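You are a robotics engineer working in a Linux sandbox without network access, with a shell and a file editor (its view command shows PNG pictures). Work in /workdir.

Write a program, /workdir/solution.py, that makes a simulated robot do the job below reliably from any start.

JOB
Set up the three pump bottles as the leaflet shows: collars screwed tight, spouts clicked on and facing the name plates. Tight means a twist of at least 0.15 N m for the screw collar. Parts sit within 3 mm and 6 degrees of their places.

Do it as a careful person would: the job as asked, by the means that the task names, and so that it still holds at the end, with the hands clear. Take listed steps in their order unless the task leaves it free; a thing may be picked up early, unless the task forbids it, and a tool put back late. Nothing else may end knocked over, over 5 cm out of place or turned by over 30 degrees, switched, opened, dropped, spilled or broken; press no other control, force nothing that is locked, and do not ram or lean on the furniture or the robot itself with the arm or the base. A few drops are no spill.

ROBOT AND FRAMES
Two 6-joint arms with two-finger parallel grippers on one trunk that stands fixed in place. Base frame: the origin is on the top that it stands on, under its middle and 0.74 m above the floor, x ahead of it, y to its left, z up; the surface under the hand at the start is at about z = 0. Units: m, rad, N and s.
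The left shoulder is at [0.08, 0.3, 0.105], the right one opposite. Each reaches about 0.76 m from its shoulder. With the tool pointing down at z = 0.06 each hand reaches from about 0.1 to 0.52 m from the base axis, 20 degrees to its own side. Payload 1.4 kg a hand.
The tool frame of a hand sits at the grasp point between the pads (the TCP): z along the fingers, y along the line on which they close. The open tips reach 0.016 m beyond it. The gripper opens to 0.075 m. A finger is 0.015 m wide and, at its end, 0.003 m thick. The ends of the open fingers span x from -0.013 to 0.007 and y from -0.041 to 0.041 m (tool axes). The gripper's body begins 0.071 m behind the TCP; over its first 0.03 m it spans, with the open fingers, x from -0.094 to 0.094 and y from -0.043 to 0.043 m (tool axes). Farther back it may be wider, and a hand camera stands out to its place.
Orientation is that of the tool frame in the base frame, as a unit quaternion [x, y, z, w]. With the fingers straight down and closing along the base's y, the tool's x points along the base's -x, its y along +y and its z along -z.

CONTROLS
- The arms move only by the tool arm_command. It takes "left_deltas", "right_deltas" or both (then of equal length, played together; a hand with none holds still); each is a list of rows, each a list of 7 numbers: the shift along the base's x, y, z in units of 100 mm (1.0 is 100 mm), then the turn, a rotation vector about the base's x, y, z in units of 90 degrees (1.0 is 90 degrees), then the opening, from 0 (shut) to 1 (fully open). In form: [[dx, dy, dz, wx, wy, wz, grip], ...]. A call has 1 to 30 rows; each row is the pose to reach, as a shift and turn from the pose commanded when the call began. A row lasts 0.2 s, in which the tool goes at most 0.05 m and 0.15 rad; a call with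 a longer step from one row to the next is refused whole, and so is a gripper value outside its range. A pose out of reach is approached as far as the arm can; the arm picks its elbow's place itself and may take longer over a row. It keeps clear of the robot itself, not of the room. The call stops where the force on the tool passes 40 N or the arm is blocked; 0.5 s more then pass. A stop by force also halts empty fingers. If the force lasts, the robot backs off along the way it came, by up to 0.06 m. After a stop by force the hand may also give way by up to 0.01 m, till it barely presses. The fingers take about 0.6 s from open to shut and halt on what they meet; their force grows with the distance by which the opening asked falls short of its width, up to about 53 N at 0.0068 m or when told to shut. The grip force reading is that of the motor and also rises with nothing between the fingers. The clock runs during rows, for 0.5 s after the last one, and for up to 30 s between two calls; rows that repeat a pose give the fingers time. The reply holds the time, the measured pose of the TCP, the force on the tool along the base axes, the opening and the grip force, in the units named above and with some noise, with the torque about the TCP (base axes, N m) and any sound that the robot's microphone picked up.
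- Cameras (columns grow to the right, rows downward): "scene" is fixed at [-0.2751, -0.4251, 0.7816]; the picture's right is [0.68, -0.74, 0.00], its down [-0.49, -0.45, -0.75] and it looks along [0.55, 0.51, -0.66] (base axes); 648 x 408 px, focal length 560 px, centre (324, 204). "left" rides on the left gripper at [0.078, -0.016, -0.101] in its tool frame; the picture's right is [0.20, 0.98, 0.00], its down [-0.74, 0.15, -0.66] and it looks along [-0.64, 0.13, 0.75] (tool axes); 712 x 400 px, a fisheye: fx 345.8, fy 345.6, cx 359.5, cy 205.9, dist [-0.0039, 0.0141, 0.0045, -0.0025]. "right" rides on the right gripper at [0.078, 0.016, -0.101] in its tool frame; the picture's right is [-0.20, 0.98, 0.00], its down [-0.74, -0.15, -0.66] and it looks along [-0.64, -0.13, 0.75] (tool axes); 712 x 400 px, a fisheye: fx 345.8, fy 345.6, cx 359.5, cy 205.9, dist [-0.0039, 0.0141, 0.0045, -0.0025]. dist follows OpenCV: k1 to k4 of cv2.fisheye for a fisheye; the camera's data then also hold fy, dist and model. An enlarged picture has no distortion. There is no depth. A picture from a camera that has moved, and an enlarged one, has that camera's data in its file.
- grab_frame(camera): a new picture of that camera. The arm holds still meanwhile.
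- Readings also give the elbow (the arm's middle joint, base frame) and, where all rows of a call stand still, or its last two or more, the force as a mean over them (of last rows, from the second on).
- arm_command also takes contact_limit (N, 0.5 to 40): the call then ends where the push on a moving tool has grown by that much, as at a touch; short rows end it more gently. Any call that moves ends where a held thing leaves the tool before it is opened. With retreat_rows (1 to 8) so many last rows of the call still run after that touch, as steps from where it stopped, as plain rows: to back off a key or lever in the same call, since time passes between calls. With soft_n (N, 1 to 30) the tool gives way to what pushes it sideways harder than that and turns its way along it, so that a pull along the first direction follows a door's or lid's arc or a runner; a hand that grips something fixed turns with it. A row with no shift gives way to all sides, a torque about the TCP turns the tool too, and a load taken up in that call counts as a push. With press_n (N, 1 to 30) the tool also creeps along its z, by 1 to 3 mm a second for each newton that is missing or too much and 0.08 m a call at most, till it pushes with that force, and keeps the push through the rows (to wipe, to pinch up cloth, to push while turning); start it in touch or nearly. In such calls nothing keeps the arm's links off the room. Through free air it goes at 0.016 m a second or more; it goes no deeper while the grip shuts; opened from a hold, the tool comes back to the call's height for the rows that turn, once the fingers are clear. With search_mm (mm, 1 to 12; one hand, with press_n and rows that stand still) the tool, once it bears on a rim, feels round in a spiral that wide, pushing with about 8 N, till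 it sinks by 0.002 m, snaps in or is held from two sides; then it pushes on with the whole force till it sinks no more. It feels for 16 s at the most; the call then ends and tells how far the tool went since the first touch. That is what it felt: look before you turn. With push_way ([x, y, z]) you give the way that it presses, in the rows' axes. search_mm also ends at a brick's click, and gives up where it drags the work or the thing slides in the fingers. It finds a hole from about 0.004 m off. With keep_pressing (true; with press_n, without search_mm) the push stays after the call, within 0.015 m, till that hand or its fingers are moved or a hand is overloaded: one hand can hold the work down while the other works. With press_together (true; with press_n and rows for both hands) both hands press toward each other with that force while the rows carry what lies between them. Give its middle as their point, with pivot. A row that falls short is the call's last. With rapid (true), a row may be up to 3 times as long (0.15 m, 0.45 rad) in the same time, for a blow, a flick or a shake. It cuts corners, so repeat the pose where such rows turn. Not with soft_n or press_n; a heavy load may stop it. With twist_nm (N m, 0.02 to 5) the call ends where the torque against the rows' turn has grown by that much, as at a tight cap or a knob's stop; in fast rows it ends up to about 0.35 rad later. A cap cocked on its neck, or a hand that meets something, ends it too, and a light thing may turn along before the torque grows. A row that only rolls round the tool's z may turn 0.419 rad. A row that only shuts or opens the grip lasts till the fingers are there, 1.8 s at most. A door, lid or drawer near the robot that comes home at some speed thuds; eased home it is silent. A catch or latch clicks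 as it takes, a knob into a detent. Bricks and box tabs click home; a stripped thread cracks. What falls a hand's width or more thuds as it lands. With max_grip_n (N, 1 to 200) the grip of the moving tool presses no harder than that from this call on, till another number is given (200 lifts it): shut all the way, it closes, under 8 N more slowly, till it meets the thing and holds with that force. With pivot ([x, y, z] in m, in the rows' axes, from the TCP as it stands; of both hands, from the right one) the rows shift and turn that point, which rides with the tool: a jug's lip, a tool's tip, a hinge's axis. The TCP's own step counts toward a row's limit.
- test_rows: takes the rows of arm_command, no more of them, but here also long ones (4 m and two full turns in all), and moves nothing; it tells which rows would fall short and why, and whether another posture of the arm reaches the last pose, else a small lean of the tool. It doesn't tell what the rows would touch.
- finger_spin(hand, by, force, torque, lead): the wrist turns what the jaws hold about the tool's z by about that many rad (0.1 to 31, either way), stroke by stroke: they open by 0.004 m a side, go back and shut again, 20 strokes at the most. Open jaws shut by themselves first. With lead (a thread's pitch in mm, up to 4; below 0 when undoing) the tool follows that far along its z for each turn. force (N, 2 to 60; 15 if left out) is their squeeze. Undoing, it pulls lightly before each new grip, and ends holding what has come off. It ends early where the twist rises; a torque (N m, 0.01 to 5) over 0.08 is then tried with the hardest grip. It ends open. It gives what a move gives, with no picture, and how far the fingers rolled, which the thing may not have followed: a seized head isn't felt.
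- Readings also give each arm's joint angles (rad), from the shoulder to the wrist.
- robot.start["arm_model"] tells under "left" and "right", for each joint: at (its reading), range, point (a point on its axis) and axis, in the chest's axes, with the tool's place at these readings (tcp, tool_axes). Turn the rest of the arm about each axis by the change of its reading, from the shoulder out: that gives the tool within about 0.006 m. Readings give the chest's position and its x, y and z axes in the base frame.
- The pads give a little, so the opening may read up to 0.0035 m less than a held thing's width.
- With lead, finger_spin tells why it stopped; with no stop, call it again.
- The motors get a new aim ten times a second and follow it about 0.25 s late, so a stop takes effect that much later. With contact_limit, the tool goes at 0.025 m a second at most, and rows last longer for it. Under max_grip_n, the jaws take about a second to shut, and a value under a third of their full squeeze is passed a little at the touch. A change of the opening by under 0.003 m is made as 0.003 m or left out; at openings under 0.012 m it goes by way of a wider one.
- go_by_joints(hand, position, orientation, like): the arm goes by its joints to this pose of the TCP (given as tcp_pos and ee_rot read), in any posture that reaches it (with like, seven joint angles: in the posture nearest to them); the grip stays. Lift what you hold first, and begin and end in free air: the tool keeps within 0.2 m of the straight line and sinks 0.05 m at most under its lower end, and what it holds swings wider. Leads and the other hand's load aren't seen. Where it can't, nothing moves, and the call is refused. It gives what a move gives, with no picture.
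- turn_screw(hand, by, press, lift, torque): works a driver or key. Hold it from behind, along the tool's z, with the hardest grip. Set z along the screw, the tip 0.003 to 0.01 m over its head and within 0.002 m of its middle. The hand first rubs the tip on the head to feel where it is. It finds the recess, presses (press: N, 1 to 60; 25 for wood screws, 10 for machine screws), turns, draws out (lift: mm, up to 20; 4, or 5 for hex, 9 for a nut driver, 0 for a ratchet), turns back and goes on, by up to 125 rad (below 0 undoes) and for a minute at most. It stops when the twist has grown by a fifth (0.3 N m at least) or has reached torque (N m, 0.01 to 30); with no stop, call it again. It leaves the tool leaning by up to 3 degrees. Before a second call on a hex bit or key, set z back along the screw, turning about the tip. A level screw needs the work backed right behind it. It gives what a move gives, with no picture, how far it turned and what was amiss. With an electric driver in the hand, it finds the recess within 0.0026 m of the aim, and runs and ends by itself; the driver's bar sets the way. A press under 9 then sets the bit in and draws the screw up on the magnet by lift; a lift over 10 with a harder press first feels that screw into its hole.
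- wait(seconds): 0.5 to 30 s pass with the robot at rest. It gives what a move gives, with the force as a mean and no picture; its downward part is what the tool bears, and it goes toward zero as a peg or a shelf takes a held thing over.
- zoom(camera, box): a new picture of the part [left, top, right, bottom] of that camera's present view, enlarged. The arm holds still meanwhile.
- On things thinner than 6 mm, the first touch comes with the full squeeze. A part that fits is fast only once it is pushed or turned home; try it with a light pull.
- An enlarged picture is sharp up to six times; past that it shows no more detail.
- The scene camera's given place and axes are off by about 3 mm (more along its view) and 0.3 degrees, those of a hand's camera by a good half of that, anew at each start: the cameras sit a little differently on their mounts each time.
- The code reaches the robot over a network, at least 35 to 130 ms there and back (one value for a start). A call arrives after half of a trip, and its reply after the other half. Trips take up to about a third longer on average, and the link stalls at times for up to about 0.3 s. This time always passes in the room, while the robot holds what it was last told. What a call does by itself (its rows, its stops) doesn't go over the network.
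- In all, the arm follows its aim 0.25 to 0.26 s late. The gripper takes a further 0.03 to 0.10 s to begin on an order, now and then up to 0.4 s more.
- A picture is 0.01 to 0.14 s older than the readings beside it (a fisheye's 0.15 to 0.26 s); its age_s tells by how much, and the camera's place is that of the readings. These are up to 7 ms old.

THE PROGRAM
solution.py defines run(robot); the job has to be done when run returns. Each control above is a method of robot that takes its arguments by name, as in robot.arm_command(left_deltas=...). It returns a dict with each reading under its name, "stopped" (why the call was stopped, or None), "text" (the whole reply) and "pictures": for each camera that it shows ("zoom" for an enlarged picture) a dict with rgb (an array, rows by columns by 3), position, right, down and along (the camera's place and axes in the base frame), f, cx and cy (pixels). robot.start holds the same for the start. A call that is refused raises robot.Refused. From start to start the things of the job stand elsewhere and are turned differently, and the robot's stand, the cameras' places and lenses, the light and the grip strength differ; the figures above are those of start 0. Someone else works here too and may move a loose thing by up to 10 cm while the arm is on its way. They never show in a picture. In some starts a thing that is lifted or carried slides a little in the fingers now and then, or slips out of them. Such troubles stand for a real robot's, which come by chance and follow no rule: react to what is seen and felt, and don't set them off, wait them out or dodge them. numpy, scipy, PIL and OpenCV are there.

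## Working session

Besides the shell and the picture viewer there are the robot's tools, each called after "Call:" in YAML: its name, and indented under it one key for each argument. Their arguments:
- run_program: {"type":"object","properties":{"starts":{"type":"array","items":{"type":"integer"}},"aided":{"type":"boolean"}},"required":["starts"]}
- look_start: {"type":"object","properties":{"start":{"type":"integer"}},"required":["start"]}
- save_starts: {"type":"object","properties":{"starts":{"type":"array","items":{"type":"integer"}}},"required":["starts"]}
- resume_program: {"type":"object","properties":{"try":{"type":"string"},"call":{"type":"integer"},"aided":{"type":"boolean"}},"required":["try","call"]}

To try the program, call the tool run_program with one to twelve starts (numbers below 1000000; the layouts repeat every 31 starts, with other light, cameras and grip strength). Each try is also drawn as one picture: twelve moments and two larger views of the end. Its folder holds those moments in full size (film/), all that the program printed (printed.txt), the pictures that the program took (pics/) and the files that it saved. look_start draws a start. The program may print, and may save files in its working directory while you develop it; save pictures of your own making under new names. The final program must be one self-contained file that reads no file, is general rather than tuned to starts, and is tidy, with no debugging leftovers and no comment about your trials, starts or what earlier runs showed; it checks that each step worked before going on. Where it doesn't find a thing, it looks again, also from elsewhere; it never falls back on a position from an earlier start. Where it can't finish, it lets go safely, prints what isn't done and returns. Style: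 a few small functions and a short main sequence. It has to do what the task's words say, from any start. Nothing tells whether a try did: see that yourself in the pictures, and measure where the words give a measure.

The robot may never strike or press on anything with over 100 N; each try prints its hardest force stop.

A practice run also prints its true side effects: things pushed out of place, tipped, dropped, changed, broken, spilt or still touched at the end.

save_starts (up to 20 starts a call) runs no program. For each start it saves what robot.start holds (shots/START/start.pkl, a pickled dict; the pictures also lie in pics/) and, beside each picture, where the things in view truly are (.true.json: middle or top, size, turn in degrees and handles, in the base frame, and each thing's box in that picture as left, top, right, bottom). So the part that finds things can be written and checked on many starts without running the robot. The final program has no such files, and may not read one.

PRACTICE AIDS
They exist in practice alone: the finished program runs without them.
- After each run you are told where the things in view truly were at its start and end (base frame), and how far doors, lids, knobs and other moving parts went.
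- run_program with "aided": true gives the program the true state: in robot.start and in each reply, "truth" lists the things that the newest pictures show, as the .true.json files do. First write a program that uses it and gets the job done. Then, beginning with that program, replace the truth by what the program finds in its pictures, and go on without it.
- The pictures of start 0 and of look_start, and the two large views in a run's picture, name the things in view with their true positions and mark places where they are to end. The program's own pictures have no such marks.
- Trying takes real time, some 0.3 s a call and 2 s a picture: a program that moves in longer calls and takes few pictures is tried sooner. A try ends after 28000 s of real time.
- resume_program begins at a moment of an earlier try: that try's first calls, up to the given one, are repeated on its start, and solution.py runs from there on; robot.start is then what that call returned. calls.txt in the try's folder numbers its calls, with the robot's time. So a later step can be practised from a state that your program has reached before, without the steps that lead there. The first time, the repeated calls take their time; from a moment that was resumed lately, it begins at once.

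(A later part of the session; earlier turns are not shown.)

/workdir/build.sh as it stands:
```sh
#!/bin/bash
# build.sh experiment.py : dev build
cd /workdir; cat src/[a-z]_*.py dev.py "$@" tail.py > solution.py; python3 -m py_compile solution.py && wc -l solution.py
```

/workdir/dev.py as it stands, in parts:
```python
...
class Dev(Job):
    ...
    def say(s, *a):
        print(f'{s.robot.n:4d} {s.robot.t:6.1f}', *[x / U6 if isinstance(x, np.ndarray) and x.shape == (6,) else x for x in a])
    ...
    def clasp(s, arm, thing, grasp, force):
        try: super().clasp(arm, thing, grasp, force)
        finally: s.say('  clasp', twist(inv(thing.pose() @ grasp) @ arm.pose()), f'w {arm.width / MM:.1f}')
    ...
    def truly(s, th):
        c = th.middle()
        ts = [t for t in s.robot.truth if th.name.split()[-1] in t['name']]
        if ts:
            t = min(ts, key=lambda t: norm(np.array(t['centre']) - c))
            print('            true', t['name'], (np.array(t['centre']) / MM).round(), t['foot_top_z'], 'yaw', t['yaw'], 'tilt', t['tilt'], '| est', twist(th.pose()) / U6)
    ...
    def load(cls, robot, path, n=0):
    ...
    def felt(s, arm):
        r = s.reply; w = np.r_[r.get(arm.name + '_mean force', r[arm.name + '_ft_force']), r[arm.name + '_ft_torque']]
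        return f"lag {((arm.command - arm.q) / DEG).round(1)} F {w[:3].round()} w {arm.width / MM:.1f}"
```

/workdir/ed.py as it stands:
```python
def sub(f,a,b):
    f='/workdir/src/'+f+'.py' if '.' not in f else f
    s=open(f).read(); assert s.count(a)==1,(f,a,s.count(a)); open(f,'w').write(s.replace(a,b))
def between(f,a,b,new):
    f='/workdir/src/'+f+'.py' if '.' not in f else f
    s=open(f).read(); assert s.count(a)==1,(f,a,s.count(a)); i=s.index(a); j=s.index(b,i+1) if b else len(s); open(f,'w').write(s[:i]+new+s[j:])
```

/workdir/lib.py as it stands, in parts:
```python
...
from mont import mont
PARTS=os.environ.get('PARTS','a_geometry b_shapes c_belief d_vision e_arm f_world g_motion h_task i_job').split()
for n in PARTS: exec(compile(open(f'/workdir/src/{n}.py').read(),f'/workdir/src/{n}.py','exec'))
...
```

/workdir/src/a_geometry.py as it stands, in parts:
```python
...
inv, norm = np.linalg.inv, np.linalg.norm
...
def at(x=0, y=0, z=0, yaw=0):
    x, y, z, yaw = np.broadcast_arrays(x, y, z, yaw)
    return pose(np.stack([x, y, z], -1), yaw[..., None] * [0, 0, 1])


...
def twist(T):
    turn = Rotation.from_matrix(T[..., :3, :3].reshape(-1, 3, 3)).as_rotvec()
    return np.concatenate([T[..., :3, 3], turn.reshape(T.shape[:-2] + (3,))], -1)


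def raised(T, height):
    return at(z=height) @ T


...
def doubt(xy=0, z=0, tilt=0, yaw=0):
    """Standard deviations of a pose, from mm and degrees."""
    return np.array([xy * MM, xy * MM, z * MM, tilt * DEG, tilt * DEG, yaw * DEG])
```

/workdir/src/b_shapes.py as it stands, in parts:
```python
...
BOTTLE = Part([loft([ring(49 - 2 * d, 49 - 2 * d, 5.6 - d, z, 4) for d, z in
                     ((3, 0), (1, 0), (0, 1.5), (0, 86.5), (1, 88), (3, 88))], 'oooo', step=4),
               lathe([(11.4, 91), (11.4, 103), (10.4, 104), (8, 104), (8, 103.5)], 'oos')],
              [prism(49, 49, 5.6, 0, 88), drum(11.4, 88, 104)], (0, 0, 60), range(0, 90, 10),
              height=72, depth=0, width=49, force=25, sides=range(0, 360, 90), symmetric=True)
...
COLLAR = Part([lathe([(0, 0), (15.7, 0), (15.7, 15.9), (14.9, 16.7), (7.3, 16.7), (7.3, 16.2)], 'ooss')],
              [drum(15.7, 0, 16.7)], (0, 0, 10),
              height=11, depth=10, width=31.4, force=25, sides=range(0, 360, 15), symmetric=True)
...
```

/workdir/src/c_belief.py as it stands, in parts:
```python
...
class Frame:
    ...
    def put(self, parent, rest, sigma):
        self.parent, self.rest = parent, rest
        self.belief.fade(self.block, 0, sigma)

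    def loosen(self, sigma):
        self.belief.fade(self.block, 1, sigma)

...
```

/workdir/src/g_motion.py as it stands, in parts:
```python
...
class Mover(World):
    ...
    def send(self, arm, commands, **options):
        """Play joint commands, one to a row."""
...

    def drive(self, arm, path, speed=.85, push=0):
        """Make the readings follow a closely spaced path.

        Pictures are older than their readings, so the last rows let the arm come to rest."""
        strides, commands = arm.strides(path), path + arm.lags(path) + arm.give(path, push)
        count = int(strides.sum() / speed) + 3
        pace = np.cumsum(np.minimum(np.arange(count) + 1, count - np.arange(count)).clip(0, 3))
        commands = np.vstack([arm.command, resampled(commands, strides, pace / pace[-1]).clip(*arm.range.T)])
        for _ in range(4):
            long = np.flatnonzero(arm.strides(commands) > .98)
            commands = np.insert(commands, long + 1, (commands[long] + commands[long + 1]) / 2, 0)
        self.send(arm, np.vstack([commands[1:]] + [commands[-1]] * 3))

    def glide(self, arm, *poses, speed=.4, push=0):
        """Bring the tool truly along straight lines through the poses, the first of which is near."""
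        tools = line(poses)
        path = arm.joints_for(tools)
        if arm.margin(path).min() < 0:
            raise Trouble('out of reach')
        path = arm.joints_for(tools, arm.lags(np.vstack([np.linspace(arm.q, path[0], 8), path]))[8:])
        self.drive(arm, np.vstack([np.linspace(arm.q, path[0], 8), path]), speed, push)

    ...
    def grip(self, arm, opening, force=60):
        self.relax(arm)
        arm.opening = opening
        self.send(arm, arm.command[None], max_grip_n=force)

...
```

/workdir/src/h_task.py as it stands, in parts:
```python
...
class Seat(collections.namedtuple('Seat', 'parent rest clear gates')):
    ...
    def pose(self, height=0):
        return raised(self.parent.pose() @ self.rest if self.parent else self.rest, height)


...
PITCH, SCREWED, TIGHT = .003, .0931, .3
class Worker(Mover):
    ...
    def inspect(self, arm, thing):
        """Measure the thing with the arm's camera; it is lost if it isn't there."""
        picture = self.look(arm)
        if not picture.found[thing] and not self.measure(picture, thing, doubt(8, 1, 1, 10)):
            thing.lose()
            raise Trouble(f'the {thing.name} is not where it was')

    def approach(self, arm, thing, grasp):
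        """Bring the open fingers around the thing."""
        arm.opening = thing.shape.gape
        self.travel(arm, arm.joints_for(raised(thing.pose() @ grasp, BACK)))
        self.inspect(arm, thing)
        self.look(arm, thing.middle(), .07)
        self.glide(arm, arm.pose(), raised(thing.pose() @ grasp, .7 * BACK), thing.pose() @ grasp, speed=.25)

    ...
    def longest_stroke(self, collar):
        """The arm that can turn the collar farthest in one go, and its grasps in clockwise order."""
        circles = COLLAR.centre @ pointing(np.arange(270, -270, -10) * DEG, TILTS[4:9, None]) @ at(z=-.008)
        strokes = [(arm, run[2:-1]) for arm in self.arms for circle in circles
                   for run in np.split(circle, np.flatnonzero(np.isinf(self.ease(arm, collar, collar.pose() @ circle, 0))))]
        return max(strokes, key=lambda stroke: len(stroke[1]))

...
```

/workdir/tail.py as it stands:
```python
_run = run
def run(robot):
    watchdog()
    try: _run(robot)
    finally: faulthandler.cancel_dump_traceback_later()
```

```bash
cd /workdir && grep -v '   look' runs/022_start7/printed.txt | cut -c1-200 | head -150
```

```text
   2    0.0 identify [448. -21.  60.] ['bottle']
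   3    0.0 identify [ 174. -172.   60.] ['bottle']
   4    0.0 identify [ 288. -329.   60.] ['bottle']
   5    0.0 identify [130. -12.  10.] ['collar']
   6    0.0 identify [126.  65.  10.] ['collar']
   7    0.0 identify [486. 121.  10.] ['collar']
   8    0.0 identify [221. -84.  16.] ['spout']
   9    0.0 identify [144. 179.  16.] ['spout']
  10    0.0 identify [ 345. -221.   16.] ['spout']
  22   48.4 CHECKPOINT survey
  22   48.4 STEP install
  22   48.4 PICK bottle [ 287. -326.   -0.] right tilt 0 cpu 24
  28   59.1   clasp [ 0.39 -1.49  0.88  0.02  0.2   0.2 ] w 49.9
  40   74.8   lined [0. 0.] [-0.48 -0.35  4.   -0.29  0.35 -0.11]
            true red square bottle [ 354. -115.   89.] [0.037, 0.142] yaw 180.0 tilt 1 | est [ 354.53 -111.93   37.71   -0.47    0.06   89.98]
  43   79.9   entered [-1.02 -0.44 -7.42  1.17  1.51 -0.44] lag [-0.2  0.7 -1.2  0.2  1.2  0.4] F [-5. -3. -3.] w 49.9
  45   82.8   lowered [-0.29  0.82  0.98  0.21  0.21  0.37] lag [ 0.2 -1.8  1.4 -1.4 -0.5 -0.5] F [6. 4. 2.] w 49.9
  49   88.3   SITS bottle [-0.17  0.09  0.86 -0.46 -0.29 -1.51]
            true red square bottle [ 353. -115.   60.] [0.008, 0.112] yaw -180.0 tilt 0 | est [ 354.12 -111.45    8.88   -0.11   -0.57   88.59]
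  49   88.3 CHECKPOINT 49
  49   88.3 STEP install
  49   88.3 PICK bottle [ 175. -171.   -0.] right tilt 20 cpu 32
  61  108.0   clasp [ 0.91 -0.83  2.06  0.11 -0.26  0.08] w 49.9
  75  126.0   lined [0. 0.] [ 0.53 -0.57  4.19 -0.32  0.03  0.03]
            true blue square bottle [354.  35.  90.] [0.037, 0.142] yaw 0.0 tilt 1 | est [354.66  38.08  37.94  -0.31   0.06   0.18]
  78  131.1   entered [-0.98 -1.56 -7.56 -1.94  1.2  -0.58] lag [ 0.3  0.6 -1.3  0.4  0.5  0.4] F [-5. -6. -4.] w 49.9
  80  134.0   lowered [-0.64 -1.16  0.08  0.02  0.11 -0.3 ] lag [-0.3 -1.5  0.6 -1.7 -0.9 -0.7] F [6. 8. 2.] w 49.9
  84  139.5   SITS bottle [-0.03 -0.51 -0.07  0.27 -0.18 -0.74]
            true blue square bottle [354.  35.  60.] [0.008, 0.112] yaw 0.0 tilt 0 | est [354.14  38.05   7.97   0.28  -0.14  -0.6 ]
  84  139.5 CHECKPOINT 84
  84  139.5 STEP install
  84  139.5 PICK bottle [451. -20.  -0.] right tilt 20 cpu 43
 104  170.8   clasp [ 0.44 -0.43  0.32  0.97 -0.04 -0.18] w 49.9
 113  180.3   lined [0. 0.] [-0.28 -0.98  2.24  0.36  0.19  0.29]
            true cream square bottle [356. -39.  88.] [0.035, 0.141] yaw -180.0 tilt 1 | est [355.37 -36.76  35.96   0.16   0.48  90.42]
 115  183.6   entered [-1.54  0.78 -8.08  1.42  1.17 -0.04] lag [-0.2  0.6  0.1 -0.7 -0.6  0.5] F [-1.  0.  1.] w 49.9
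 117  186.6   lowered [-0.12 -0.96  0.51 -0.14  0.01 -0.14] lag [ 0.4 -1.4  0.6 -1.3  0.4  0.3] F [7. 4. 2.] w 49.9
 121  192.0   SITS bottle [-0.25 -0.3   0.44 -0.02 -0.28  0.11]
            true cream square bottle [355. -39.  60.] [0.008, 0.112] yaw -180.0 tilt 0 | est [354.76 -36.72   8.46   0.23  -0.18  90.25]
 121  192.0 CHECKPOINT 121
 121  192.0 STEP install
 121  192.0 PICK pump [296. 211.  10.] left tilt 30 cpu 54
 129  212.0   clasp [ 0.95 -1.5  -0.14  0.31 -0.1   0.33] w 12.7
 138  222.6   lined [0. 0.] [-1.15 -0.44  3.    0.23  0.38 -0.15]
            true white pump [352.  34. 177.] [0.115, 0.239] yaw 89.0 tilt 0 | est [351.98  39.7  114.77   0.28   0.29   0.47]
 140  225.9   entered [ -5.35   2.89 -12.42   3.79   4.55  -0.07] lag [-0.2  0.8  0.  -0.6 -0.2  0.7] F [-3.  1. -0.] w 12.7
 144  232.3   lowered [-0.47  0.73  0.45  0.06 -0.19 -0.12] lag [ 0.1 -1.   1.1 -1.6  0.6 -0.6] F [ 5. -5.  4.] w 12.7
 148  237.5   SITS pump [-1.09  0.68 -0.05 -0.05  0.15 -0.05]
            true white pump [353.  35.  86.] [0.024, 0.148] yaw 89.0 tilt 0 | est [352.01  40.94  23.71   0.04   0.06   0.7 ]
 148  237.5 CHECKPOINT 148
 148  237.5 STEP install
 148  237.5 PICK pump [356. 216.  10.] left tilt 30 cpu 63
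 154  248.0   clasp [ 1.63  0.63  0.54 -0.1  -0.13  0.09] w 12.7
 165  262.4   lined [0. 0.] [ 1.44 -0.81  5.19 -0.36 -0.14  0.31]
            true white pump [355. -41. 178.] [0.116, 0.24] yaw 15.0 tilt 1 | est [354.3  -36.38 116.79  -0.53  -0.65 -74.84]
 168  267.4   entered [-0.28 -0.67 -6.75 -1.67  3.84  0.37] lag [ 0.3  1.9 -1.3 -0.1 -0.4  0.4] F [-3.  5. -3.] w 12.7
 172  273.7   lowered [-1.38 -1.27  0.72 -0.07  0.67 -0.23] lag [ 0.2 -1.2  1.4 -1.6 -0.7  0.7] F [ 6. -5.  4.] w 12.7
 176  279.0   SITS pump [-0.   -0.95  0.12 -0.07  0.1  -0.04]
            true white pump [353. -39.  86.] [0.024, 0.148] yaw 15.0 tilt 0 | est [353.75 -35.14  23.69  -0.22  -0.66 -75.28]
 176  279.0 CHECKPOINT 176
 176  279.0 STEP install
 176  279.0 PICK pump [418. 219.  10.] left tilt 36 cpu 71
 182  289.3   clasp [ 0.97  0.38 -0.14 -0.18 -0.13  0.05] w 12.7
 197  308.0   lined [0. 0.] [ 1.03  0.04  4.72  0.61  0.44 -0.11]
            true white pump [ 351. -115.  180.] [0.118, 0.242] yaw 46.0 tilt 1 | est [ 353.7  -110.29  116.51    0.6     0.14  -44.18]
 199  310.7   entered [ -1.69  -0.79 -10.9    0.5    4.6    0.38] lag [ 0.2  1.1 -0.9 -0.2  0.5  0.6] F [-4.  8. -5.] w 12.4
 203  317.1   lowered [-1.19  0.36  0.55  0.03  0.85  0.1 ] lag [-0.3 -1.2  1.2 -1.4  0.6 -0.5] F [ 4. -8.  4.] w 12.7
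 207  322.2   SITS pump [ 0.07 -0.16  0.03 -0.1  -0.04  0.07]
            true white pump [ 353. -114.   86.] [0.024, 0.148] yaw 46.0 tilt 0 | est [ 352.95 -109.83   23.82   -0.28   -0.12  -44.06]
 207  322.2 CHECKPOINT 207
 207  322.2 STEP install
 207  322.2 PICK collar [125.  66.  -0.] left tilt 20 cpu 82
 216  340.3   clasp [-0.33  0.26 -0.52 -0.96 -0.44 -0.71] w 31.0
 225  351.0   lined [0. 0.] [-1.38  0.35  2.29  1.76  0.14  0.73]
            true screw collar [352.  35. 143.] [0.134, 0.151] yaw -66.0 tilt 1 | est [350.22  40.45 135.42   1.7    0.24  16.56]
 227  354.4   entered [ -1.21   0.1  -10.03   2.4    1.36   0.42] lag [ 0.2  1.   0.2 -0.5 -0.5 -0.5] F [-2.  2.  1.] w 31.0
 232  359.7   lined [0. 0.] [-0.1   0.34  2.33  0.3   0.73  0.37]
            true screw collar [353.  35. 124.] [0.116, 0.132] yaw -65.0 tilt 0 | est [351.65  40.71 116.36  -0.01   0.34  16.54]
 234  362.6   entered [ 0.52  0.59 -4.47  1.46  1.41  0.85] lag [-0.2  0.9  0.4 -0.7  0.6  0.5] F [-2.  2.  1.] w 31.0
 236  365.4   lowered [0.1  0.51 0.02 0.94 0.2  0.16] lag [ 0.4 -1.2  1.1 -1.1  0.5 -0.9] F [ 7. -5.  4.] w 31.0
 239  369.3   SITS collar [ 0.1   0.29  0.21  0.2   0.08 -0.09]
            true screw collar [354.  35. 115.] [0.107, 0.123] yaw -65.0 tilt 0 | est [351.82  40.71 107.23   0.02  -0.2   15.72]
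 239  369.3 CHECKPOINT 239
 239  369.3 STEP screw
 247  383.4   clasp [ 0.07  0.26 -0.17  0.1  -0.52 -0.64] w 31.0
 252  395.8   stroke left 14 12 torque -0.24 [-0.79  0.27  4.78 -0.25  0.45 -0.  ]
            true screw collar [353.  35. 114.] [0.105, 0.122] yaw 165.0 tilt 0 | est [351.93  40.02 105.59  -0.07   0.38   1.03]
 257  403.4   clasp [ 0.23 -0.15 -0.03 -0.66 -0.24 -0.4 ] w 31.0
 262  415.8   stroke left 14 12 torque -0.22 [-0.99  0.1   3.77 -0.35  0.51 -0.  ]
            true screw collar [354.  35. 113.] [0.104, 0.121] yaw 34.0 tilt 0 | est [351.77  39.9  104.59  -0.16   0.44   1.09]
 266  421.7   clasp [ 0.45 -0.43  0.76 -0.25 -0.2  -0.09] w 31.6
 271  434.1   stroke left 14 12 torque -0.22 [-1.1  -0.04  2.73 -0.41  0.57 -0.  ]
            true screw collar [354.  35. 112.] [0.103, 0.12] yaw -96.0 tilt 0 | est [351.67  39.8  103.55  -0.22   0.51   1.12]
 277  443.6   clasp [-0.18 -0.48 -1.91  0.11 -0.4  -0.13] w 30.7
 282  455.9   stroke left 14 12 torque -0.25 [-1.11 -0.18  1.65 -0.43  0.62  0.  ]
            true screw collar [354.  35. 110.] [0.102, 0.119] yaw 135.0 tilt 0 | est [351.65  39.68 102.49  -0.24   0.57   1.13]
 288  465.1   clasp [-0.09 -0.1   1.03 -0.42 -0.71  0.82] w 31.0
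 293  477.7   stroke left 14 12 torque -0.22 [-1.16 -0.32  0.58 -0.43  0.63 -0.  ]
            true screw collar [354.  35. 109.] [0.101, 0.118] yaw 6.0 tilt 0 | est [351.61  39.57 101.42  -0.25   0.58   1.12]
 297  483.8   clasp [ 0.    0.23 -0.34 -0.01 -0.18  0.6 ] w 31.0
 308  506.7   stroke left 14 30 torque -0.59 [-1.17 -0.38  0.15 -0.43  0.62 -0.  ]
            true screw collar [354.  35. 109.] [0.1, 0.117] yaw -77.0 tilt 0 | est [351.62  39.53 100.99  -0.24   0.58   1.1 ]
 313  514.3   clasp [-0.9  -0.04 -0.56 -0.02 -0.56  0.33] w 30.7
 324  537.1   stroke left 14 35 torque -0.53 [-0.95 -0.42  0.44 -0.43  0.63 -0.  ]
            true screw collar [355.  35. 109.] [0.1, 0.117] yaw -80.0 tilt 0 | est [351.83  39.5  101.29  -0.25   0.59   1.07]
 326  540.5   clasp [-0.62  0.29 -1.17  0.12 -0.4  -0.38] w 31.0
 337  563.3   stroke left 14 42 torque -0.40 [-0.82 -0.35  0.45 -0.43  0.63 -0.  ]
            true screw collar [355.  35. 109.] [0.1, 0.117] yaw -81.0 tilt 0 | est [351.97  39.57 101.3   -0.25   0.59   1.04]
 342  570.6   clasp [ 0.89  0.2   0.9  -0.36 -0.25  1.06] w 31.0
 353  594.2   stroke left 14 50 torque -0.80 [11.15 -0.34  0.1  -0.09  0.95  0.93]
            true screw collar [367.  35. 109.] [0.1, 0.117] yaw -100.0 tilt 0 | est [363.94  39.79 100.96   0.08   0.92   1.95]
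 362  607.3   clasp [ 0.58  0.3  -0.69  0.16 -0.81 -0.04] w 30.1
 373  630.7   stroke left 14 60 torque -0.87 [ 11.27 -15.22  -0.11  -0.84   0.65   1.06]
            true screw collar [366.  20. 109.] [0.1, 0.117] yaw -161.0 tilt 0 | est [364.33  24.91 100.7   -0.66   0.61   2.08]
Trouble: the collar does not get tight
Traceback (most recent call last):
  File "solution.py", line 1329, in insist
    return step(*arguments)
  File "solution.py", line 1268, in screw
    raise Trouble('the collar does not get tight')
<run_path>.Trouble: the collar does not get tight
Trouble: the collar is not where it was
Traceback (most recent call last):
  File "solution.py", line 1261, in screw
    self.approach(arm, collar, grasps[0])
    ~~~~~~~~~~~~~^^^^^^^^^^^^^^^^^^^^^^^^
  File "solution.py", line 1106, in approach
    self.inspect(arm, thing)
    ~~~~~~~~~~~~^^^^^^^^^^^^
  File "solution.py", line 1100, in inspect
    raise Trouble(f'the {thing.name} is not where it was')
<run_path>.Trouble: the collar is not where it was
Traceback (most recent call last):
  File "solution.py", line 1329, in insist
    return step(*arguments)
  File "solution.py", line 1261, in screw
    self.approach(arm, collar, grasps[0])
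    ~~~~~~~~~~~~~^^^^^^^^^^^^^^^^^^^^^^^^
  File "solution.py", line 1106, in approach
    self.inspect(arm, thing)
    ~~~~~~~~~~~~^^^^^^^^^^^^
  File "solution.py", line 1100, in inspect
    raise Trouble(f'the {thing.name} is not where it was')
<run_path>.Trouble: the collar is not where it was

During handling of the above exception, another exception occurred:

Traceback (most recent call last):
  File "solution.py", line 1448, in run
    w.assemble(things)
```

```bash
cd /workdir && grep -v '   look' runs/022_start2/printed.txt | cut -c1-200 | head -150
```

```text
  12   29.9 identify [285. 184.  60.] []
  13   29.9 identify [269. 134.  10.] ['collar']
  14   29.9 identify [464.  63.  10.] ['collar']
  15   29.9 identify [169. 169.  10.] ['spout']
  16   29.9 identify [482. -26.  16.] []
  17   29.9 identify [ 65. 248.  16.] []
  18   29.9 identify [ 95. 248.  16.] []
  31   84.1 identify [ 326. -195.   60.] ['bottle']
  32   84.1 identify [ 101. -108.   60.] ['bottle']
  33   84.1 identify [ 457. -284.   60.] ['bottle']
  34   84.1 identify [466. -42.  10.] ['spout']
  35   84.1 identify [163. 144.  10.] []
  36   84.1 identify [512. -85.  10.] ['spout']
  37   84.1 identify [451.  39.  10.] []
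  38   84.1 identify [ 130. -275.   10.] []
  43  107.3 identify [170. -61.  10.] ['collar']
  43  107.3 CHECKPOINT survey
  43  107.3 STEP install
  43  107.3 PICK bottle [ 100. -109.    0.] left tilt 10 cpu 52
  56  133.9   clasp [-1.01 -0.12  0.78 -0.48 -0.21 -0.58] w 49.9
  71  154.3   lined [0. 0.] [ 0.2   0.22  1.81 -0.19  0.11 -0.59]
            true blue square bottle [354.  34.  87.] [0.035, 0.14] yaw 179.0 tilt 1 | est [353.48  36.36  35.58  -0.18   0.08  -0.64]
  73  157.4   entered [-0.55  1.49 -6.19  0.88  0.77 -0.58] lag [ 0.3  0.7 -0.2  0.1  0.6 -0.5] F [-1.  2. -0.] w 49.9
  75  160.2   lowered [-0.97  1.53  0.36  0.31  0.1  -0.1 ] lag [ 0.3 -1.4  0.6 -1.2  0.4  0.5] F [ 8. -5.  3.] w 49.9
  79  165.9   SITS bottle [-0.92  1.25  0.25 -0.32 -0.11 -0.41]
            true blue square bottle [353.  36.  60.] [0.008, 0.112] yaw 180.0 tilt 0 | est [352.28  37.34   8.31  -0.33  -0.14  -0.45]
  79  165.9 CHECKPOINT 79
  79  165.9 STEP install
  79  165.9 PICK bottle [ 325. -196.   -0.] right tilt 10 cpu 61
  87  183.7   clasp [ 0.42  0.01  1.74 -0.08  0.1   0.04] w 49.9
  98  196.2   lined [0. 0.] [-0.68  0.33  3.45 -0.19  0.39  0.1 ]
            true red square bottle [ 354. -115.   88.] [0.036, 0.141] yaw 1.0 tilt 1 | est [ 352.47 -113.55   37.23   -0.19    0.37    0.11]
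 100  199.1   entered [-1.71 -0.34 -9.93 -1.14  2.16  0.35] lag [ 0.1  0.3  0.4 -0.5  0.4 -0.4] F [-1. -1.  0.] w 49.9
 102  201.8   lowered [-1.95 -0.47  0.74 -0.24  0.47 -0.25] lag [ 0.1 -1.5  1.  -1.3  0.4  0.3] F [7. 3. 2.] w 49.9
 106  207.4   SITS bottle [-1.13 -0.71  0.05 -0.2  -0.12 -0.66]
            true red square bottle [ 353. -116.   60.] [0.008, 0.112] yaw 0.0 tilt 0 | est [ 352.07 -114.57    8.12   -0.19   -0.13   -0.63]
 106  207.4 CHECKPOINT 106
 106  207.4 STEP install
 106  207.4 PICK bottle [ 456. -284.   -0.] right tilt 20 cpu 69
 114  221.4   clasp [-0.24  0.79  1.45 -0.06 -0.09 -0.58] w 49.8
 133  248.3   lined [0. 0.] [-0.17  0.29  3.18  0.08  0.37  0.18]
            true cream square bottle [354. -39.  89.] [0.036, 0.141] yaw -90.0 tilt 1 | est [352.86 -38.99  36.96  -0.24   0.33  90.2 ]
 135  251.5   entered [-1.14  0.87 -7.33  0.89  1.3   0.29] lag [-0.3  0.9  0.1  0.3 -0.9 -0.3] F [-1.  1.  1.] w 49.8
 137  254.7   lowered [-1.64  1.03  0.28  0.34  0.59 -0.2 ] lag [-0.3 -1.6  0.9 -1.5 -0.7  0.6] F [7. 6. 1.] w 49.8
 141  260.5   SITS bottle [-1.1   1.27  0.28  0.04 -0.42 -0.06]
            true cream square bottle [353. -41.  60.] [0.008, 0.112] yaw -90.0 tilt 0 | est [351.87 -39.92   8.36   0.35  -0.32  89.96]
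 141  260.5 CHECKPOINT 141
 141  260.5 STEP install
 141  260.5 PICK pump [343. 214.  10.] left tilt 30 cpu 80
 152  285.6   clasp [ 0.52 -0.68  0.83  0.19  0.22 -0.18] w 12.8
 161  296.9   lined [0. 0.] [2.04 0.58 2.88 0.28 0.27 0.24]
            true white pump [355.  37. 177.] [0.115, 0.239] yaw 75.0 tilt 0 | est [354.52  36.88 114.85   0.07  -0.02 -15.21]
 163  300.3   entered [ -3.55   2.74 -11.79   2.65   4.56   0.08] lag [ 0.4  1.3 -0.  -0.2 -0.5  0.4] F [1. 1. 3.] w 12.8
 167  307.0   lowered [-0.79  0.51  0.56  0.26  0.59  0.09] lag [ 0.4 -1.3  1.4 -1.5  0.6  0.2] F [ 6. -3.  3.] w 12.8
 171  312.5   SITS pump [-1.12  1.06  0.37  0.11  0.07  0.04]
            true white pump [353.  36.  86.] [0.024, 0.148] yaw 75.0 tilt 0 | est [351.62  37.98  24.32  -0.29  -0.2  -15.55]
 171  312.5 CHECKPOINT 171
 171  312.5 STEP install
 171  312.5 PICK pump [405. 215.  10.] left tilt 30 cpu 91
 177  324.1   clasp [-0.01  0.59  0.8  -0.03 -0.38  0.04] w 13.0
 186  335.2   lined [0. 0.] [ 0.03  1.42  2.93  0.09  0.05 -0.  ]
            true white pump [353. -39. 176.] [0.114, 0.238] yaw 44.0 tilt 0 | est [353.42 -38.71 114.6   -0.02  -0.22 -45.65]
 188  338.5   entered [ -5.78  -1.49 -11.24  -0.14   4.89  -0.32] lag [ 0.3  1.4 -0.6  0.  -0.4 -0.4] F [-2.  2.  0.] w 13.0
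 192  345.2   lowered [-0.82  1.99  0.69  0.47  0.41  0.15] lag [ 0.3 -1.   1.1 -1.4  0.3  0.5] F [ 6. -5.  5.] w 13.0
 195  349.4   SITS pump [ 0.22  0.88 -0.19 -0.06  0.03  0.07]
            true white pump [353. -39.  86.] [0.024, 0.148] yaw 44.0 tilt 0 | est [353.15 -39.17  23.54  -0.14  -0.19 -45.36]
 195  349.4 CHECKPOINT 195
 195  349.4 STEP install
 195  349.4 PICK pump [467. 216.  10.] left tilt 42 cpu 98
 203  361.9   clasp [ 1.5  -0.9  -0.01  0.84 -0.71 -0.45] w 13.1
 214  376.2   lined [0. 0.] [-0.02 -0.61  5.79  0.46 -0.21 -0.38]
            true white pump [ 352. -115.  181.] [0.119, 0.243] yaw 14.0 tilt 1 | est [ 351.93 -114.65  117.5     0.28   -0.68  -75.38]
 216  379.0   entered [ 0.04  0.22 -9.31 -0.19  2.57 -0.48] lag [ 0.2  1.  -0.7  0.6  0.4 -0.5] F [-5.  7. -5.] w 13.0
 220  385.4   lowered [ 0.8   0.78  0.43  0.03  0.14 -0.03] lag [ 0.4 -1.2  0.9 -0.7  0.8  0.5] F [ 7. -6.  4.] w 13.0
 223  389.6   SITS pump [-1.19 -0.56  0.3   0.05 -0.04 -0.02]
            true white pump [ 353. -116.   86.] [0.024, 0.148] yaw 15.0 tilt 0 | est [ 351.72 -113.51   23.99    0.02   -0.28  -75.09]
 223  389.6 CHECKPOINT 223
 223  389.6 STEP install
 223  389.6 PICK collar [268. 133.  -0.] left tilt 20 cpu 108
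 231  407.6   clasp [ 0.21 -0.24 -0.93  0.17 -0.87  0.62] w 30.6
 240  419.2   lined [0. 0.] [ 1.35  0.36  2.57  0.19  0.2  -0.32]
            true screw collar [354.  37. 143.] [0.134, 0.151] yaw 76.0 tilt 0 | est [351.96  38.46 135.12   0.06   0.57  44.71]
 242  422.6   entered [ 0.66 -0.25 -6.62  1.31  0.21 -0.42] lag [ 0.3  1.1  0.  -0.4  0.6  0.4] F [0. 2. 2.] w 30.6
 245  425.6   lined [0. 0.] [-0.48  0.24  3.65  0.05 -0.1   0.64]
            true screw collar [352.  36. 126.] [0.117, 0.134] yaw 76.0 tilt 0 | est [350.45  37.13 117.4    0.25   0.5   45.7 ]
 247  429.0   entered [-0.17 -0.02 -6.16  1.89 -0.14  1.05] lag [ 0.3  0.8  0.4 -0.5  0.5  0.4] F [-2.  3.  0.] w 30.6
 247  429.0   lowered [-0.23  0.04  0.84  1.89 -0.14  1.05] lag [ 0.3  0.8  0.4 -0.5  0.5  0.4] F [-2.  3.  0.] w 30.6
 250  433.2   SITS collar [ 0.06 -0.52 -0.04  0.18  0.17 -0.2 ]
            true screw collar [353.  36. 115.] [0.107, 0.123] yaw 77.0 tilt 0 | est [351.25  36.98 106.71   0.36   0.9   44.49]
 250  433.2 CHECKPOINT 250
 250  433.2 STEP screw
 265  457.9   clasp [-0.13 -0.47 -1.27  0.01 -0.13 -0.58] w 30.9
 270  470.7   stroke left 14 12 torque -0.28 [-0.42 -0.43  4.58 -0.02  0.45  0.  ]
            true screw collar [353.  36. 114.] [0.105, 0.122] yaw -53.0 tilt 0 | est [351.44  36.7  105.51  -0.36   0.41  -0.01]
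 281  488.0   clasp [-0.55  0.18  0.44 -0.16 -0.43  0.3 ] w 31.4
 286  500.8   stroke left 14 12 torque -0.20 [-0.62 -0.64  3.58  0.09  0.51  0.  ]
            true screw collar [354.  35. 113.] [0.104, 0.121] yaw 177.0 tilt 0 | est [351.24  36.46 104.49  -0.22   0.51  -0.01]
 288  504.8   clasp [-0.99  0.33 -1.6   0.13 -0.25 -0.35] w 31.0
 293  517.5   stroke left 14 12 torque -0.25 [-0.66 -0.85  2.49  0.07  0.53 -0.  ]
            true screw collar [354.  35. 112.] [0.103, 0.12] yaw 47.0 tilt 0 | est [351.21  36.22 103.39  -0.24   0.54  -0.05]
 296  523.9   clasp [ 0.09  0.49 -0.93  0.3  -0.12 -0.4 ] w 30.9
 301  536.6   stroke left 14 12 torque -0.31 [-0.7  -0.92  1.43  0.07  0.54 -0.  ]
            true screw collar [354.  35. 110.] [0.102, 0.119] yaw -83.0 tilt 0 | est [351.18  36.12 102.32  -0.24   0.56  -0.09]
 312  555.0   clasp [ 0.38 -0.89 -0.8  -0.02 -0.56  0.15] w 31.4
 317  567.6   stroke left 14 12 torque -0.31 [-0.64 -1.09  0.51  0.11  0.57 -0.  ]
            true screw collar [354.  35. 109.] [0.101, 0.118] yaw 148.0 tilt 0 | est [351.27  35.91 101.39  -0.22   0.58  -0.16]
 319  571.7   clasp [ 0.02  0.07 -1.66  0.04 -0.22 -0.39] w 30.9
 330  595.0   stroke left 14 30 torque -0.35 [-0.13 -1.61  0.43  0.16  0.57  0.  ]
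            true screw collar [356.  36. 109.] [0.1, 0.117] yaw 63.0 tilt 0 | est [351.78  35.39 101.31  -0.18   0.58  -0.19]
 335  602.8   clasp [ 0.05 -0.22 -0.07 -0.19 -0.11  0.18] w 31.0
 346  626.8   stroke left 14 35 torque -0.49 [ 0.72 -1.65  0.62  0.2   0.56 -0.  ]
            true screw collar [357.  36. 109.] [0.1, 0.117] yaw 53.0 tilt 0 | est [352.64  35.34 101.49  -0.13   0.56  -0.19]
 351  634.7   clasp [-0.45 -0.62 -0.33 -0.81 -0.85 -0.24] w 30.4
 362  658.3   stroke left 14 42 torque -0.78 [ 1.28 -1.26  1.57  0.24  0.54  0.  ]
            true screw collar [362.  38. 109.] [0.1, 0.117] yaw 47.0 tilt 0 | est [353.19  35.74 102.44  -0.09   0.54  -0.19]
Trouble: the collar does not get tight
Traceback (most recent call last):
  File "solution.py", line 1329, in insist
    return step(*arguments)
  File "solution.py", line 1268, in screw
    raise Trouble('the collar does not get tight')
<run_path>.Trouble: the collar does not get tight
 373  676.7   clasp [1.48 0.6  2.68 1.28 0.19 0.93] w 31.0
 378  689.6   stroke left 14 12 torque -0.37 [ 6.1   2.24 -0.81 -0.06  0.09  4.2 ]
            true screw collar [361.  38. 109.] [0.1, 0.117] yaw 45.0 tilt 0 | est [358.07  39.18 100.05  -0.39   0.13   3.99]
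 384  699.4   clasp [-0.23  0.54 -0.89  1.95 -0.57  0.38] w 31.2
 395  723.2   stroke left 14 30 torque -0.46 [ 7.78  1.77 -0.02 -0.12  0.51  3.93]
            true screw collar [363.  38. 109.] [0.1, 0.117] yaw 43.0 tilt 0 | est [359.74  38.71 100.84  -0.45   0.54   3.72]
 400  731.8   clasp [-0.37 -0.08 -1.23 -2.31 -0.53 -1.07] w 30.9
 411  755.8   stroke left 14 35 torque -0.61 [ 8.2   1.81  0.41 -0.09  0.49  0.59]
            true screw collar [365.  38. 109.] [0.1, 0.117] yaw 40.0 tilt 0 | est [360.15  38.76 101.27  -0.41   0.51   0.38]
 417  765.4   clasp [ 0.16  0.8   1.4   1.45 -0.78  0.93] w 31.0
 428  789.1   stroke left 14 42 torque -0.63 [16.37  1.8  -0.35  0.08  0.91  3.88]
            true screw collar [371.  38. 109.] [0.1, 0.117] yaw 29.0 tilt 0 | est [368.33  38.71 100.51  -0.24   0.94   3.67]
 439  806.6   clasp [ 0.06  0.13  0.47 -0.76 -0.44 -1.38] w 30.4
Trouble: the collar is not where it was
Traceback (most recent call last):
  File "solution.py", line 1407, in stroke
    t = super().stroke(arm, collar, grasps, force, step)
  File "solution.py", line 1250, in stroke
    self.inspect(arm, collar)
    ~~~~~~~~~~~~^^^^^^^^^^^^^
  File "solution.py", line 1100, in inspect
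    raise Trouble(f'the {thing.name} is not where it was')
<run_path>.Trouble: the collar is not where it was
Traceback (most recent call last):
  File "solution.py", line 1448, in run
    w.assemble(things)
    ~~~~~~~~~~^^^^^^^^
  File "solution.py", line 1340, in assemble
```

```bash
cd /workdir && python3 - <<'E'
from ed import *
sub('g_motion','def drive(self, arm, path, speed=.85, push=0):','def drive(self, arm, path, speed=.85, push=0, **options):')
sub('g_motion','self.send(arm, np.vstack([commands[1:]] + [commands[-1]] * 3))','self.send(arm, np.vstack([commands[1:]] + [commands[-1]] * 3), **options)')
sub('g_motion','def glide(self, arm, *poses, speed=.4, push=0):','def glide(self, arm, *poses, speed=.4, **options):')
sub('g_motion','path[0], 8), path]), speed, push)','path[0], 8), path]), speed, **options)')
E
cat > x11.py <<'E'
def run(robot):
    w = Dev.load(robot, '/workdir/runs/022_start7/ck_239.pkl', 239)
    try:
        bottle, collar = w.seated[BOTTLE, 'blue'], w.seated[COLLAR, 'blue']
        collar.put(bottle, at(z=.099), doubt(.2, .7, .3))
        arm, grasps = w.longest_stroke(collar)
        w.approach(arm, collar, grasps[0])
        for force, limit, speed in [(25, .1, .9)] * 5 + [(25, .1, .3), (25, .15, .3), (25, .2, .3), (25, .25, .3), (25, .3, .3), (35, .3, .3), (35, .4, .3)]:
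            w.clasp(arm, collar, grasps[0], force)
            drops = PITCH * np.arange(len(grasps)) / 36
            tools = raised(collar.pose() @ grasps, -drops)
            try:
                w.glide(arm, *tools, speed=speed, push=2, twist_nm=limit)
            except Trouble as t:
                print('STOP', t)
            k = norm(twist(inv(tools) @ arm.pose())[:, 3:], axis=1).argmin()
            w.say('stroke', force, limit, k, twist(inv(tools[0]) @ arm.pose()), w.felt(arm), w.reply['left_ft_torque'])
            w.grip(arm, COLLAR.gape)
            collar.rest = at(z=max(collar.rest[2, 3] - drops[k], SCREWED)); collar.loosen(doubt(0, .5)); bottle.loosen(doubt(.5, 0, 0, 1.5)); w.tray.loosen(doubt(.5, 0, 0, .3))
            w.glide(arm, arm.pose(), *collar.pose() @ grasps[:k + 1][::-1], speed=.9)
            w.inspect(arm, collar); w.truly(collar); w.truly(bottle)
    except Exception:
        traceback.print_exc(file=sys.stdout)
E
./build.sh x11.py
```

```text
1470 solution.py
```

Call:
resume_program:
  try: "022_start7"
  call: 239
  aided: true

```text
start 7: the program ran to its end; ended at 688 s after 138 calls; force stops 0; side effects: none; picture: runs/023_start7/film.png
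truly, at the start (base frame, m): blue square bottle middle [0.175, -0.174, 0.052], turned 12.0 degrees; white pump middle [0.42, 0.214, 0.072], turned 93.0 degrees; blue name plate middle [0.361, 0.139, 0.024], turned -87.0 degrees; cream square bottle middle [0.451, -0.023, 0.052], turned 163.0 degrees; white pump middle [0.358, 0.211, 0.072], turned 93.0 degrees; cream name plate middle [0.299, 0.136, 0.024], turned -87.0 degrees; red square bottle middle [0.289, -0.33, 0.052], turned 94.0 degrees; white pump middle [0.296, 0.208, 0.072], turned 93.0 degrees; red name plate middle [0.423, 0.142, 0.024], turned -87.0 degrees; screw collar middle [0.131, -0.015, 0.008], turned 103.0 degrees; pump spout middle [0.158, 0.184, 0.011], turned 120.0 degrees; screw collar middle [0.127, 0.062, 0.008], turned -85.0 degrees; pump spout middle [0.235, -0.08, 0.011], turned 124.0 degrees; screw collar middle [0.487, 0.118, 0.008], turned -75.0 degrees; pump spout middle [0.352, -0.238, 0.011], turned 23.0 degrees; medium hair roller middle [0.363, 0.311, 0.031], turned 90.0 degrees
truly, at the end (base frame, m): blue square bottle middle [0.355, 0.035, 0.06], turned -3.0 degrees; white pump middle [0.351, -0.114, 0.086], turned 45.0 degrees; blue name plate middle [0.362, 0.139, 0.024], turned -87.0 degrees; cream square bottle middle [0.354, -0.039, 0.06], turned 179.0 degrees; white pump middle [0.353, -0.039, 0.086], turned 13.0 degrees; cream name plate middle [0.3, 0.136, 0.024], turned -87.0 degrees; red square bottle middle [0.351, -0.114, 0.06], turned 179.0 degrees; white pump middle [0.355, 0.035, 0.086], turned 82.0 degrees; red name plate middle [0.424, 0.141, 0.024], turned -87.0 degrees; screw collar middle [0.131, -0.015, 0.008], turned 103.0 degrees; pump spout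 middle [0.158, 0.184, 0.011], turned 120.0 degrees; screw collar middle [0.355, 0.035, 0.109], turned -83.0 degrees; pump spout middle [0.235, -0.08, 0.011], turned 124.0 degrees; screw collar middle [0.487, 0.118, 0.008], turned -75.0 degrees; pump spout middle [0.352, -0.238, 0.011], turned 23.0 degrees; bottle caddy middle [0.339, -0.039, 0.017], turned -91.0 degrees
 -1.51  0.48 -0.98  0.23] w 31.0
 350  623.5 stroke 25 0.3 13 [ -4.39   1.18   3.3   43.68  -0.14 120.97] lag [-0.4  1.3 -0.7  1.7 -0.9 -2. ] F [-8.  4.  0.] w 30.4 [0.02, -0.16, 0.34]
 354   look l w [-0.1  0.4  0.1  0.1  0.1  0. ] tr76 fi87 fi96 tr100 ra72 bo100 bo84 bo81 pu62 pu69 pu88 co87 na75 na98 na68
            true screw collar [354.  35. 109.] [0.1, 0.117] yaw -78.0 tilt 0 | est [351.51  39.89 101.    -0.51   0.97   0.66]
            true blue square bottle [354.  35.  60.] [0.008, 0.112] yaw -2.0 tilt 0 | est [352.32  40.32   7.79   0.2   -0.01   0.66]
 355   look l w [ 0.  -0.  -0.1 -0.  -0.1 -0. ] tr77 fi87 fi94 tr98 ra72 bo96 bo81 bo91 pu66 pu65 pu88 co86 na75 na98 na68
 357   look l w [ 0.2 -0.2  0.2 -0.  -0.  -0.1] tr79 fi87 fi96 tr98 ra72 bo88 bo75 bo95 pu70 pu69 pu91 co89 na81 na96 na71
 358  637.1   clasp [ 0.18  0.09 -0.48 -0.64 -0.22 -0.24] w 31.0
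   [361 arm_command] stopped in row 6 (left hand): the torque grew by the amount asked; the commanded pose is now the measured one
STOP stopped in row 6 (left hand): the torque grew by the amount asked; the commanded pose is now the measured one
 362  650.9 stroke 35 0.3 10 [-4.11 -0.03  2.65 35.94 -0.05 98.28] lag [-0.1  0.1 -0.1  0.2 -0.1 -0.3] F [-0.  1.  0.] w 30.7 [0.05, -0.03, -0.02]
 365   look l w [ 0.   0.3  0.1  0.  -0.1 -0.1] tr75 fi85 fi95 tr89 ra73 bo96 bo89 bo93 pu62 pu72 pu79 co86 na77 na98 na68
            true screw collar [354.  35. 109.] [0.1, 0.117] yaw -81.0 tilt 0 | est [352.08  40.38 100.91  -0.51   0.98  -0.6 ]
            true blue square bottle [354.  35.  60.] [0.008, 0.112] yaw -3.0 tilt 0 | est [352.9   40.8    7.8    0.2   -0.01  -0.6 ]
 366   look l w [ 0.  0. -0. -0. -0.  0.] tr79 fi88 fi94 tr93 ra73 bo96 bo81 bo93 pu64 pu70 pu79 co89 na81 na98 na65
 369   look l w [-0.2  0.   0.  -0.  -0.   0. ] tr77 fi87 fi95 tr95 ra71 bo88 bo84 bo89 pu56 pu63 pu90 co89 na77 na96 na80
 370  664.0   clasp [-0.56  0.1  -0.   -0.74 -0.56 -0.66] w 31.0
 373  679.8 stroke 35 0.4 13 [ -1.02  -1.84   2.27  45.41  -0.51 121.02] lag [-0.5  1.2 -0.7  1.9  0.3 -1.7] F [-8.  4. -0.] w 30.4 [0.01, -0.14, 0.29]
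 377   look l w [-0.3  0.2  0.1  0.  -0.  -0.1] tr76 fi88 fi91 tr91 ra73 bo96 bo86 bo95 pu62 pu73 pu85 co89 na81 na96 na71
            true screw collar [355.  35. 109.] [0.1, 0.117] yaw -83.0 tilt 0 | est [352.39  40.48 100.9   -0.51   1.    -1.16]
            true blue square bottle [355.  35.  60.] [0.008, 0.112] yaw -3.0 tilt 0 | est [353.22  40.92   7.8    0.21  -0.01  -1.16]
```

```bash
cd /workdir && grep -v '   look' runs/023_start7/printed.txt | grep -v '^STOP' | cut -c1-200 | sed 's/| est.*//' | head -80; sed -n 245,275p runs/023_start7/calls.txt | cut -c1-150
```

```text
 250  386.4   clasp [ 1.29  0.22 -0.6  -0.31 -0.41  0.35] w 31.0
 251  393.1 stroke 25 0.1 13 [ -4.35   3.34   2.32  43.9   -0.18 122.01] lag [-0.4  1.7 -1.2  1.6 -0.9 -1. ] F [-8.  4.  0.] w 30.7 [0.09, -0.05, 0.11]
            true screw collar [353.  36. 114.] [0.105, 0.122] yaw 165.0 tilt 0 
            true blue square bottle [353.  36.  60.] [0.008, 0.112] yaw 0.0 tilt 0 
 259  406.7   clasp [ 1.37  0.9   2.68 -0.47 -0.26 -0.17] w 31.0
   [260 arm_command] stopped in row 9 (left hand): the torque grew by the amount asked; the commanded pose is now the measured one
 261  411.4 stroke 25 0.1 5 [-1.14  3.94  3.76 18.18  0.26 51.38] lag [ 0.  -0.   0.1 -0.  -0.2 -0.8] F [0. 1. 0.] w 31.0 [0.02, 0.0, 0.07]
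            true screw collar [353.  35. 113.] [0.105, 0.121] yaw 111.0 tilt 0 
            true blue square bottle [353.  35.  60.] [0.008, 0.112] yaw 1.0 tilt 0 
 268  422.2   clasp [ 0.27 -0.37 -0.69  0.08 -0.54 -0.48] w 30.7
 269  431.2 stroke 25 0.1 13 [ -5.86   3.17   2.34  43.68  -0.17 122.3 ] lag [-0.3  1.5 -0.7  1.  -1.  -0.5] F [-8.  4.  0.] w 30.7 [0.1, -0.18, 0.13]
            true screw collar [353.  36. 112.] [0.104, 0.12] yaw -19.0 tilt 0 
            true blue square bottle [353.  36.  60.] [0.008, 0.112] yaw 0.0 tilt 0 
 276  443.8   clasp [-1.24 -0.17 -2.41  0.12 -0.25 -0.56] w 31.0
 277  452.4 stroke 25 0.1 13 [ -5.81   2.46   0.43  44.43  -1.16 121.8 ] lag [-0.1  2.2 -1.3  1.9 -0.4 -0.7] F [-7.  4. -0.] w 31.0 [0.07, 0.03, 0.13]
            true screw collar [353.  36. 111.] [0.103, 0.119] yaw -149.0 tilt 0 
            true blue square bottle [353.  36.  60.] [0.008, 0.112] yaw 0.0 tilt 0 
 286  467.8   clasp [-0.23  0.2  -1.25 -0.16 -0.51 -0.93] w 31.0
 287  475.6 stroke 25 0.1 13 [ -5.02   1.09   2.18  44.04  -0.26 122.08] lag [-0.4  1.2 -0.4  1.2 -0.7 -0.8] F [-7.  4.  0.] w 31.0 [0.08, -0.05, 0.12]
            true screw collar [354.  35. 110.] [0.102, 0.118] yaw 80.0 tilt 0 
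            true blue square bottle [354.  35.  60.] [0.008, 0.112] yaw -2.0 tilt 0 
 295  489.5   clasp [-0.58 -0.63 -0.97  0.06 -0.41 -1.35] w 30.7
 298  503.7 stroke 25 0.1 13 [ -4.72   1.74   2.14  43.82  -0.33 121.9 ] lag [-0.3  1.3 -0.5  1.3 -0.8 -1. ] F [-7.  4.  0.] w 30.7 [0.05, -0.05, 0.12]
            true screw collar [354.  35. 109.] [0.101, 0.117] yaw -50.0 tilt 0 
            true blue square bottle [354.  35.  60.] [0.008, 0.112] yaw -2.0 tilt 0 
 307  519.1   clasp [-0.3  -0.51 -1.19  0.11 -0.43  0.28] w 31.0
   [310 arm_command] stopped in row 4 (left hand): the torque grew by the amount asked; the commanded pose is now the measured one
 311  531.1 stroke 25 0.15 10 [-3.88  0.29  1.81 34.01 -0.3  92.36] lag [-0.1  0.1 -0.1  0.2 -0.1 -0.3] F [-1. -0. -0.] w 30.7 [0.04, -0.03, 0.0]
            true screw collar [354.  35. 109.] [0.1, 0.117] yaw -75.0 tilt 0 
            true blue square bottle [354.  35.  60.] [0.008, 0.112] yaw -2.0 tilt 0 
 318  542.8   clasp [ 0.72 -0.03 -0.62  0.12 -0.37 -0.32] w 31.0
   [321 arm_command] stopped in row 5 (left hand): the held thing left the tool; the commanded pose is now the measured one
 322  558.0 stroke 25 0.2 11 [ -0.44 -12.73  -3.26  39.48  -2.97 100.09] lag [-0.1  0.1 -0.1  0.1 -0.  -0. ] F [0. 0. 0.] w 0.0 [0.1, 0.06, 0.04]
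            true screw collar [354.  34. 109.] [0.1, 0.117] yaw -75.0 tilt 0 
            true blue square bottle [354.  34.  60.] [0.008, 0.112] yaw 0.0 tilt 0 
 334  578.1   clasp [ 0.45  0.21  0.38  0.02 -0.54  0.28] w 30.7
   [337 arm_command] stopped in row 17 (left hand): the held thing left the tool; the commanded pose is now the measured one
 338  593.7 stroke 25 0.25 13 [  5.94  -7.55  -4.17  49.25  -1.56 121.6 ] lag [-0.  -0.   0.1 -0.1  0.1  0. ] F [-0. -1. -0.] w 0.0 [0.07, -0.02, 0.08]
            true screw collar [354.  34. 109.] [0.1, 0.117] yaw -75.0 tilt 0 
            true blue square bottle [354.  34.  60.] [0.008, 0.112] yaw 0.0 tilt 0 
 347  609.5   clasp [-2.97 -1.17 -1.51  0.48 -0.98  0.23] w 31.0
 350  623.5 stroke 25 0.3 13 [ -4.39   1.18   3.3   43.68  -0.14 120.97] lag [-0.4  1.3 -0.7  1.7 -0.9 -2. ] F [-8.  4.  0.] w 30.4 [0.02, -0.16, 0.34]
            true screw collar [354.  35. 109.] [0.1, 0.117] yaw -78.0 tilt 0 
            true blue square bottle [354.  35.  60.] [0.008, 0.112] yaw -2.0 tilt 0 
 358  637.1   clasp [ 0.18  0.09 -0.48 -0.64 -0.22 -0.24] w 31.0
   [361 arm_command] stopped in row 6 (left hand): the torque grew by the amount asked; the commanded pose is now the measured one
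 362  650.9 stroke 35 0.3 10 [-4.11 -0.03  2.65 35.94 -0.05 98.28] lag [-0.1  0.1 -0.1  0.2 -0.1 -0.3] F [-0.  1.  0.] w 30.7 [0.05, -0.03, -0.02]
            true screw collar [354.  35. 109.] [0.1, 0.117] yaw -81.0 tilt 0 
            true blue square bottle [354.  35.  60.] [0.008, 0.112] yaw -3.0 tilt 0 
 370  664.0   clasp [-0.56  0.1  -0.   -0.74 -0.56 -0.66] w 31.0
 373  679.8 stroke 35 0.4 13 [ -1.02  -1.84   2.27  45.41  -0.51 121.02] lag [-0.5  1.2 -0.7  1.9  0.3 -1.7] F [-8.  4. -0.] w 30.4 [0.01, -0.14, 0.29]
            true screw collar [355.  35. 109.] [0.1, 0.117] yaw -83.0 tilt 0 
            true blue square bottle [355.  35.  60.] [0.008, 0.112] yaw -3.0 tilt 0 
245 379.7 s arm_command
246 379.8 s grab_frame
247 382.2 s arm_command
248 382.4 s grab_frame
249 384.6 s arm_command
250 386.4 s arm_command
251 393.1 s arm_command
252 394.4 s arm_command
253 395.4 s arm_command
254 400.4 s arm_command
255 400.5 s grab_frame
256 401.6 s grab_frame
257 403.9 s arm_command
258 404.0 s grab_frame
259 406.7 s arm_command
260 410.6 s arm_command
261 411.4 s go_by_joints
262 412.4 s arm_command
263 415.8 s arm_command
264 415.9 s grab_frame
265 416.9 s grab_frame
266 419.3 s arm_command
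267 419.4 s grab_frame
268 422.2 s arm_command
269 431.2 s arm_command
270 432.6 s arm_command
271 433.6 s arm_command
272 438.7 s arm_command
273 438.7 s grab_frame
274 439.9 s grab_frame
275 442.1 s arm_command
```

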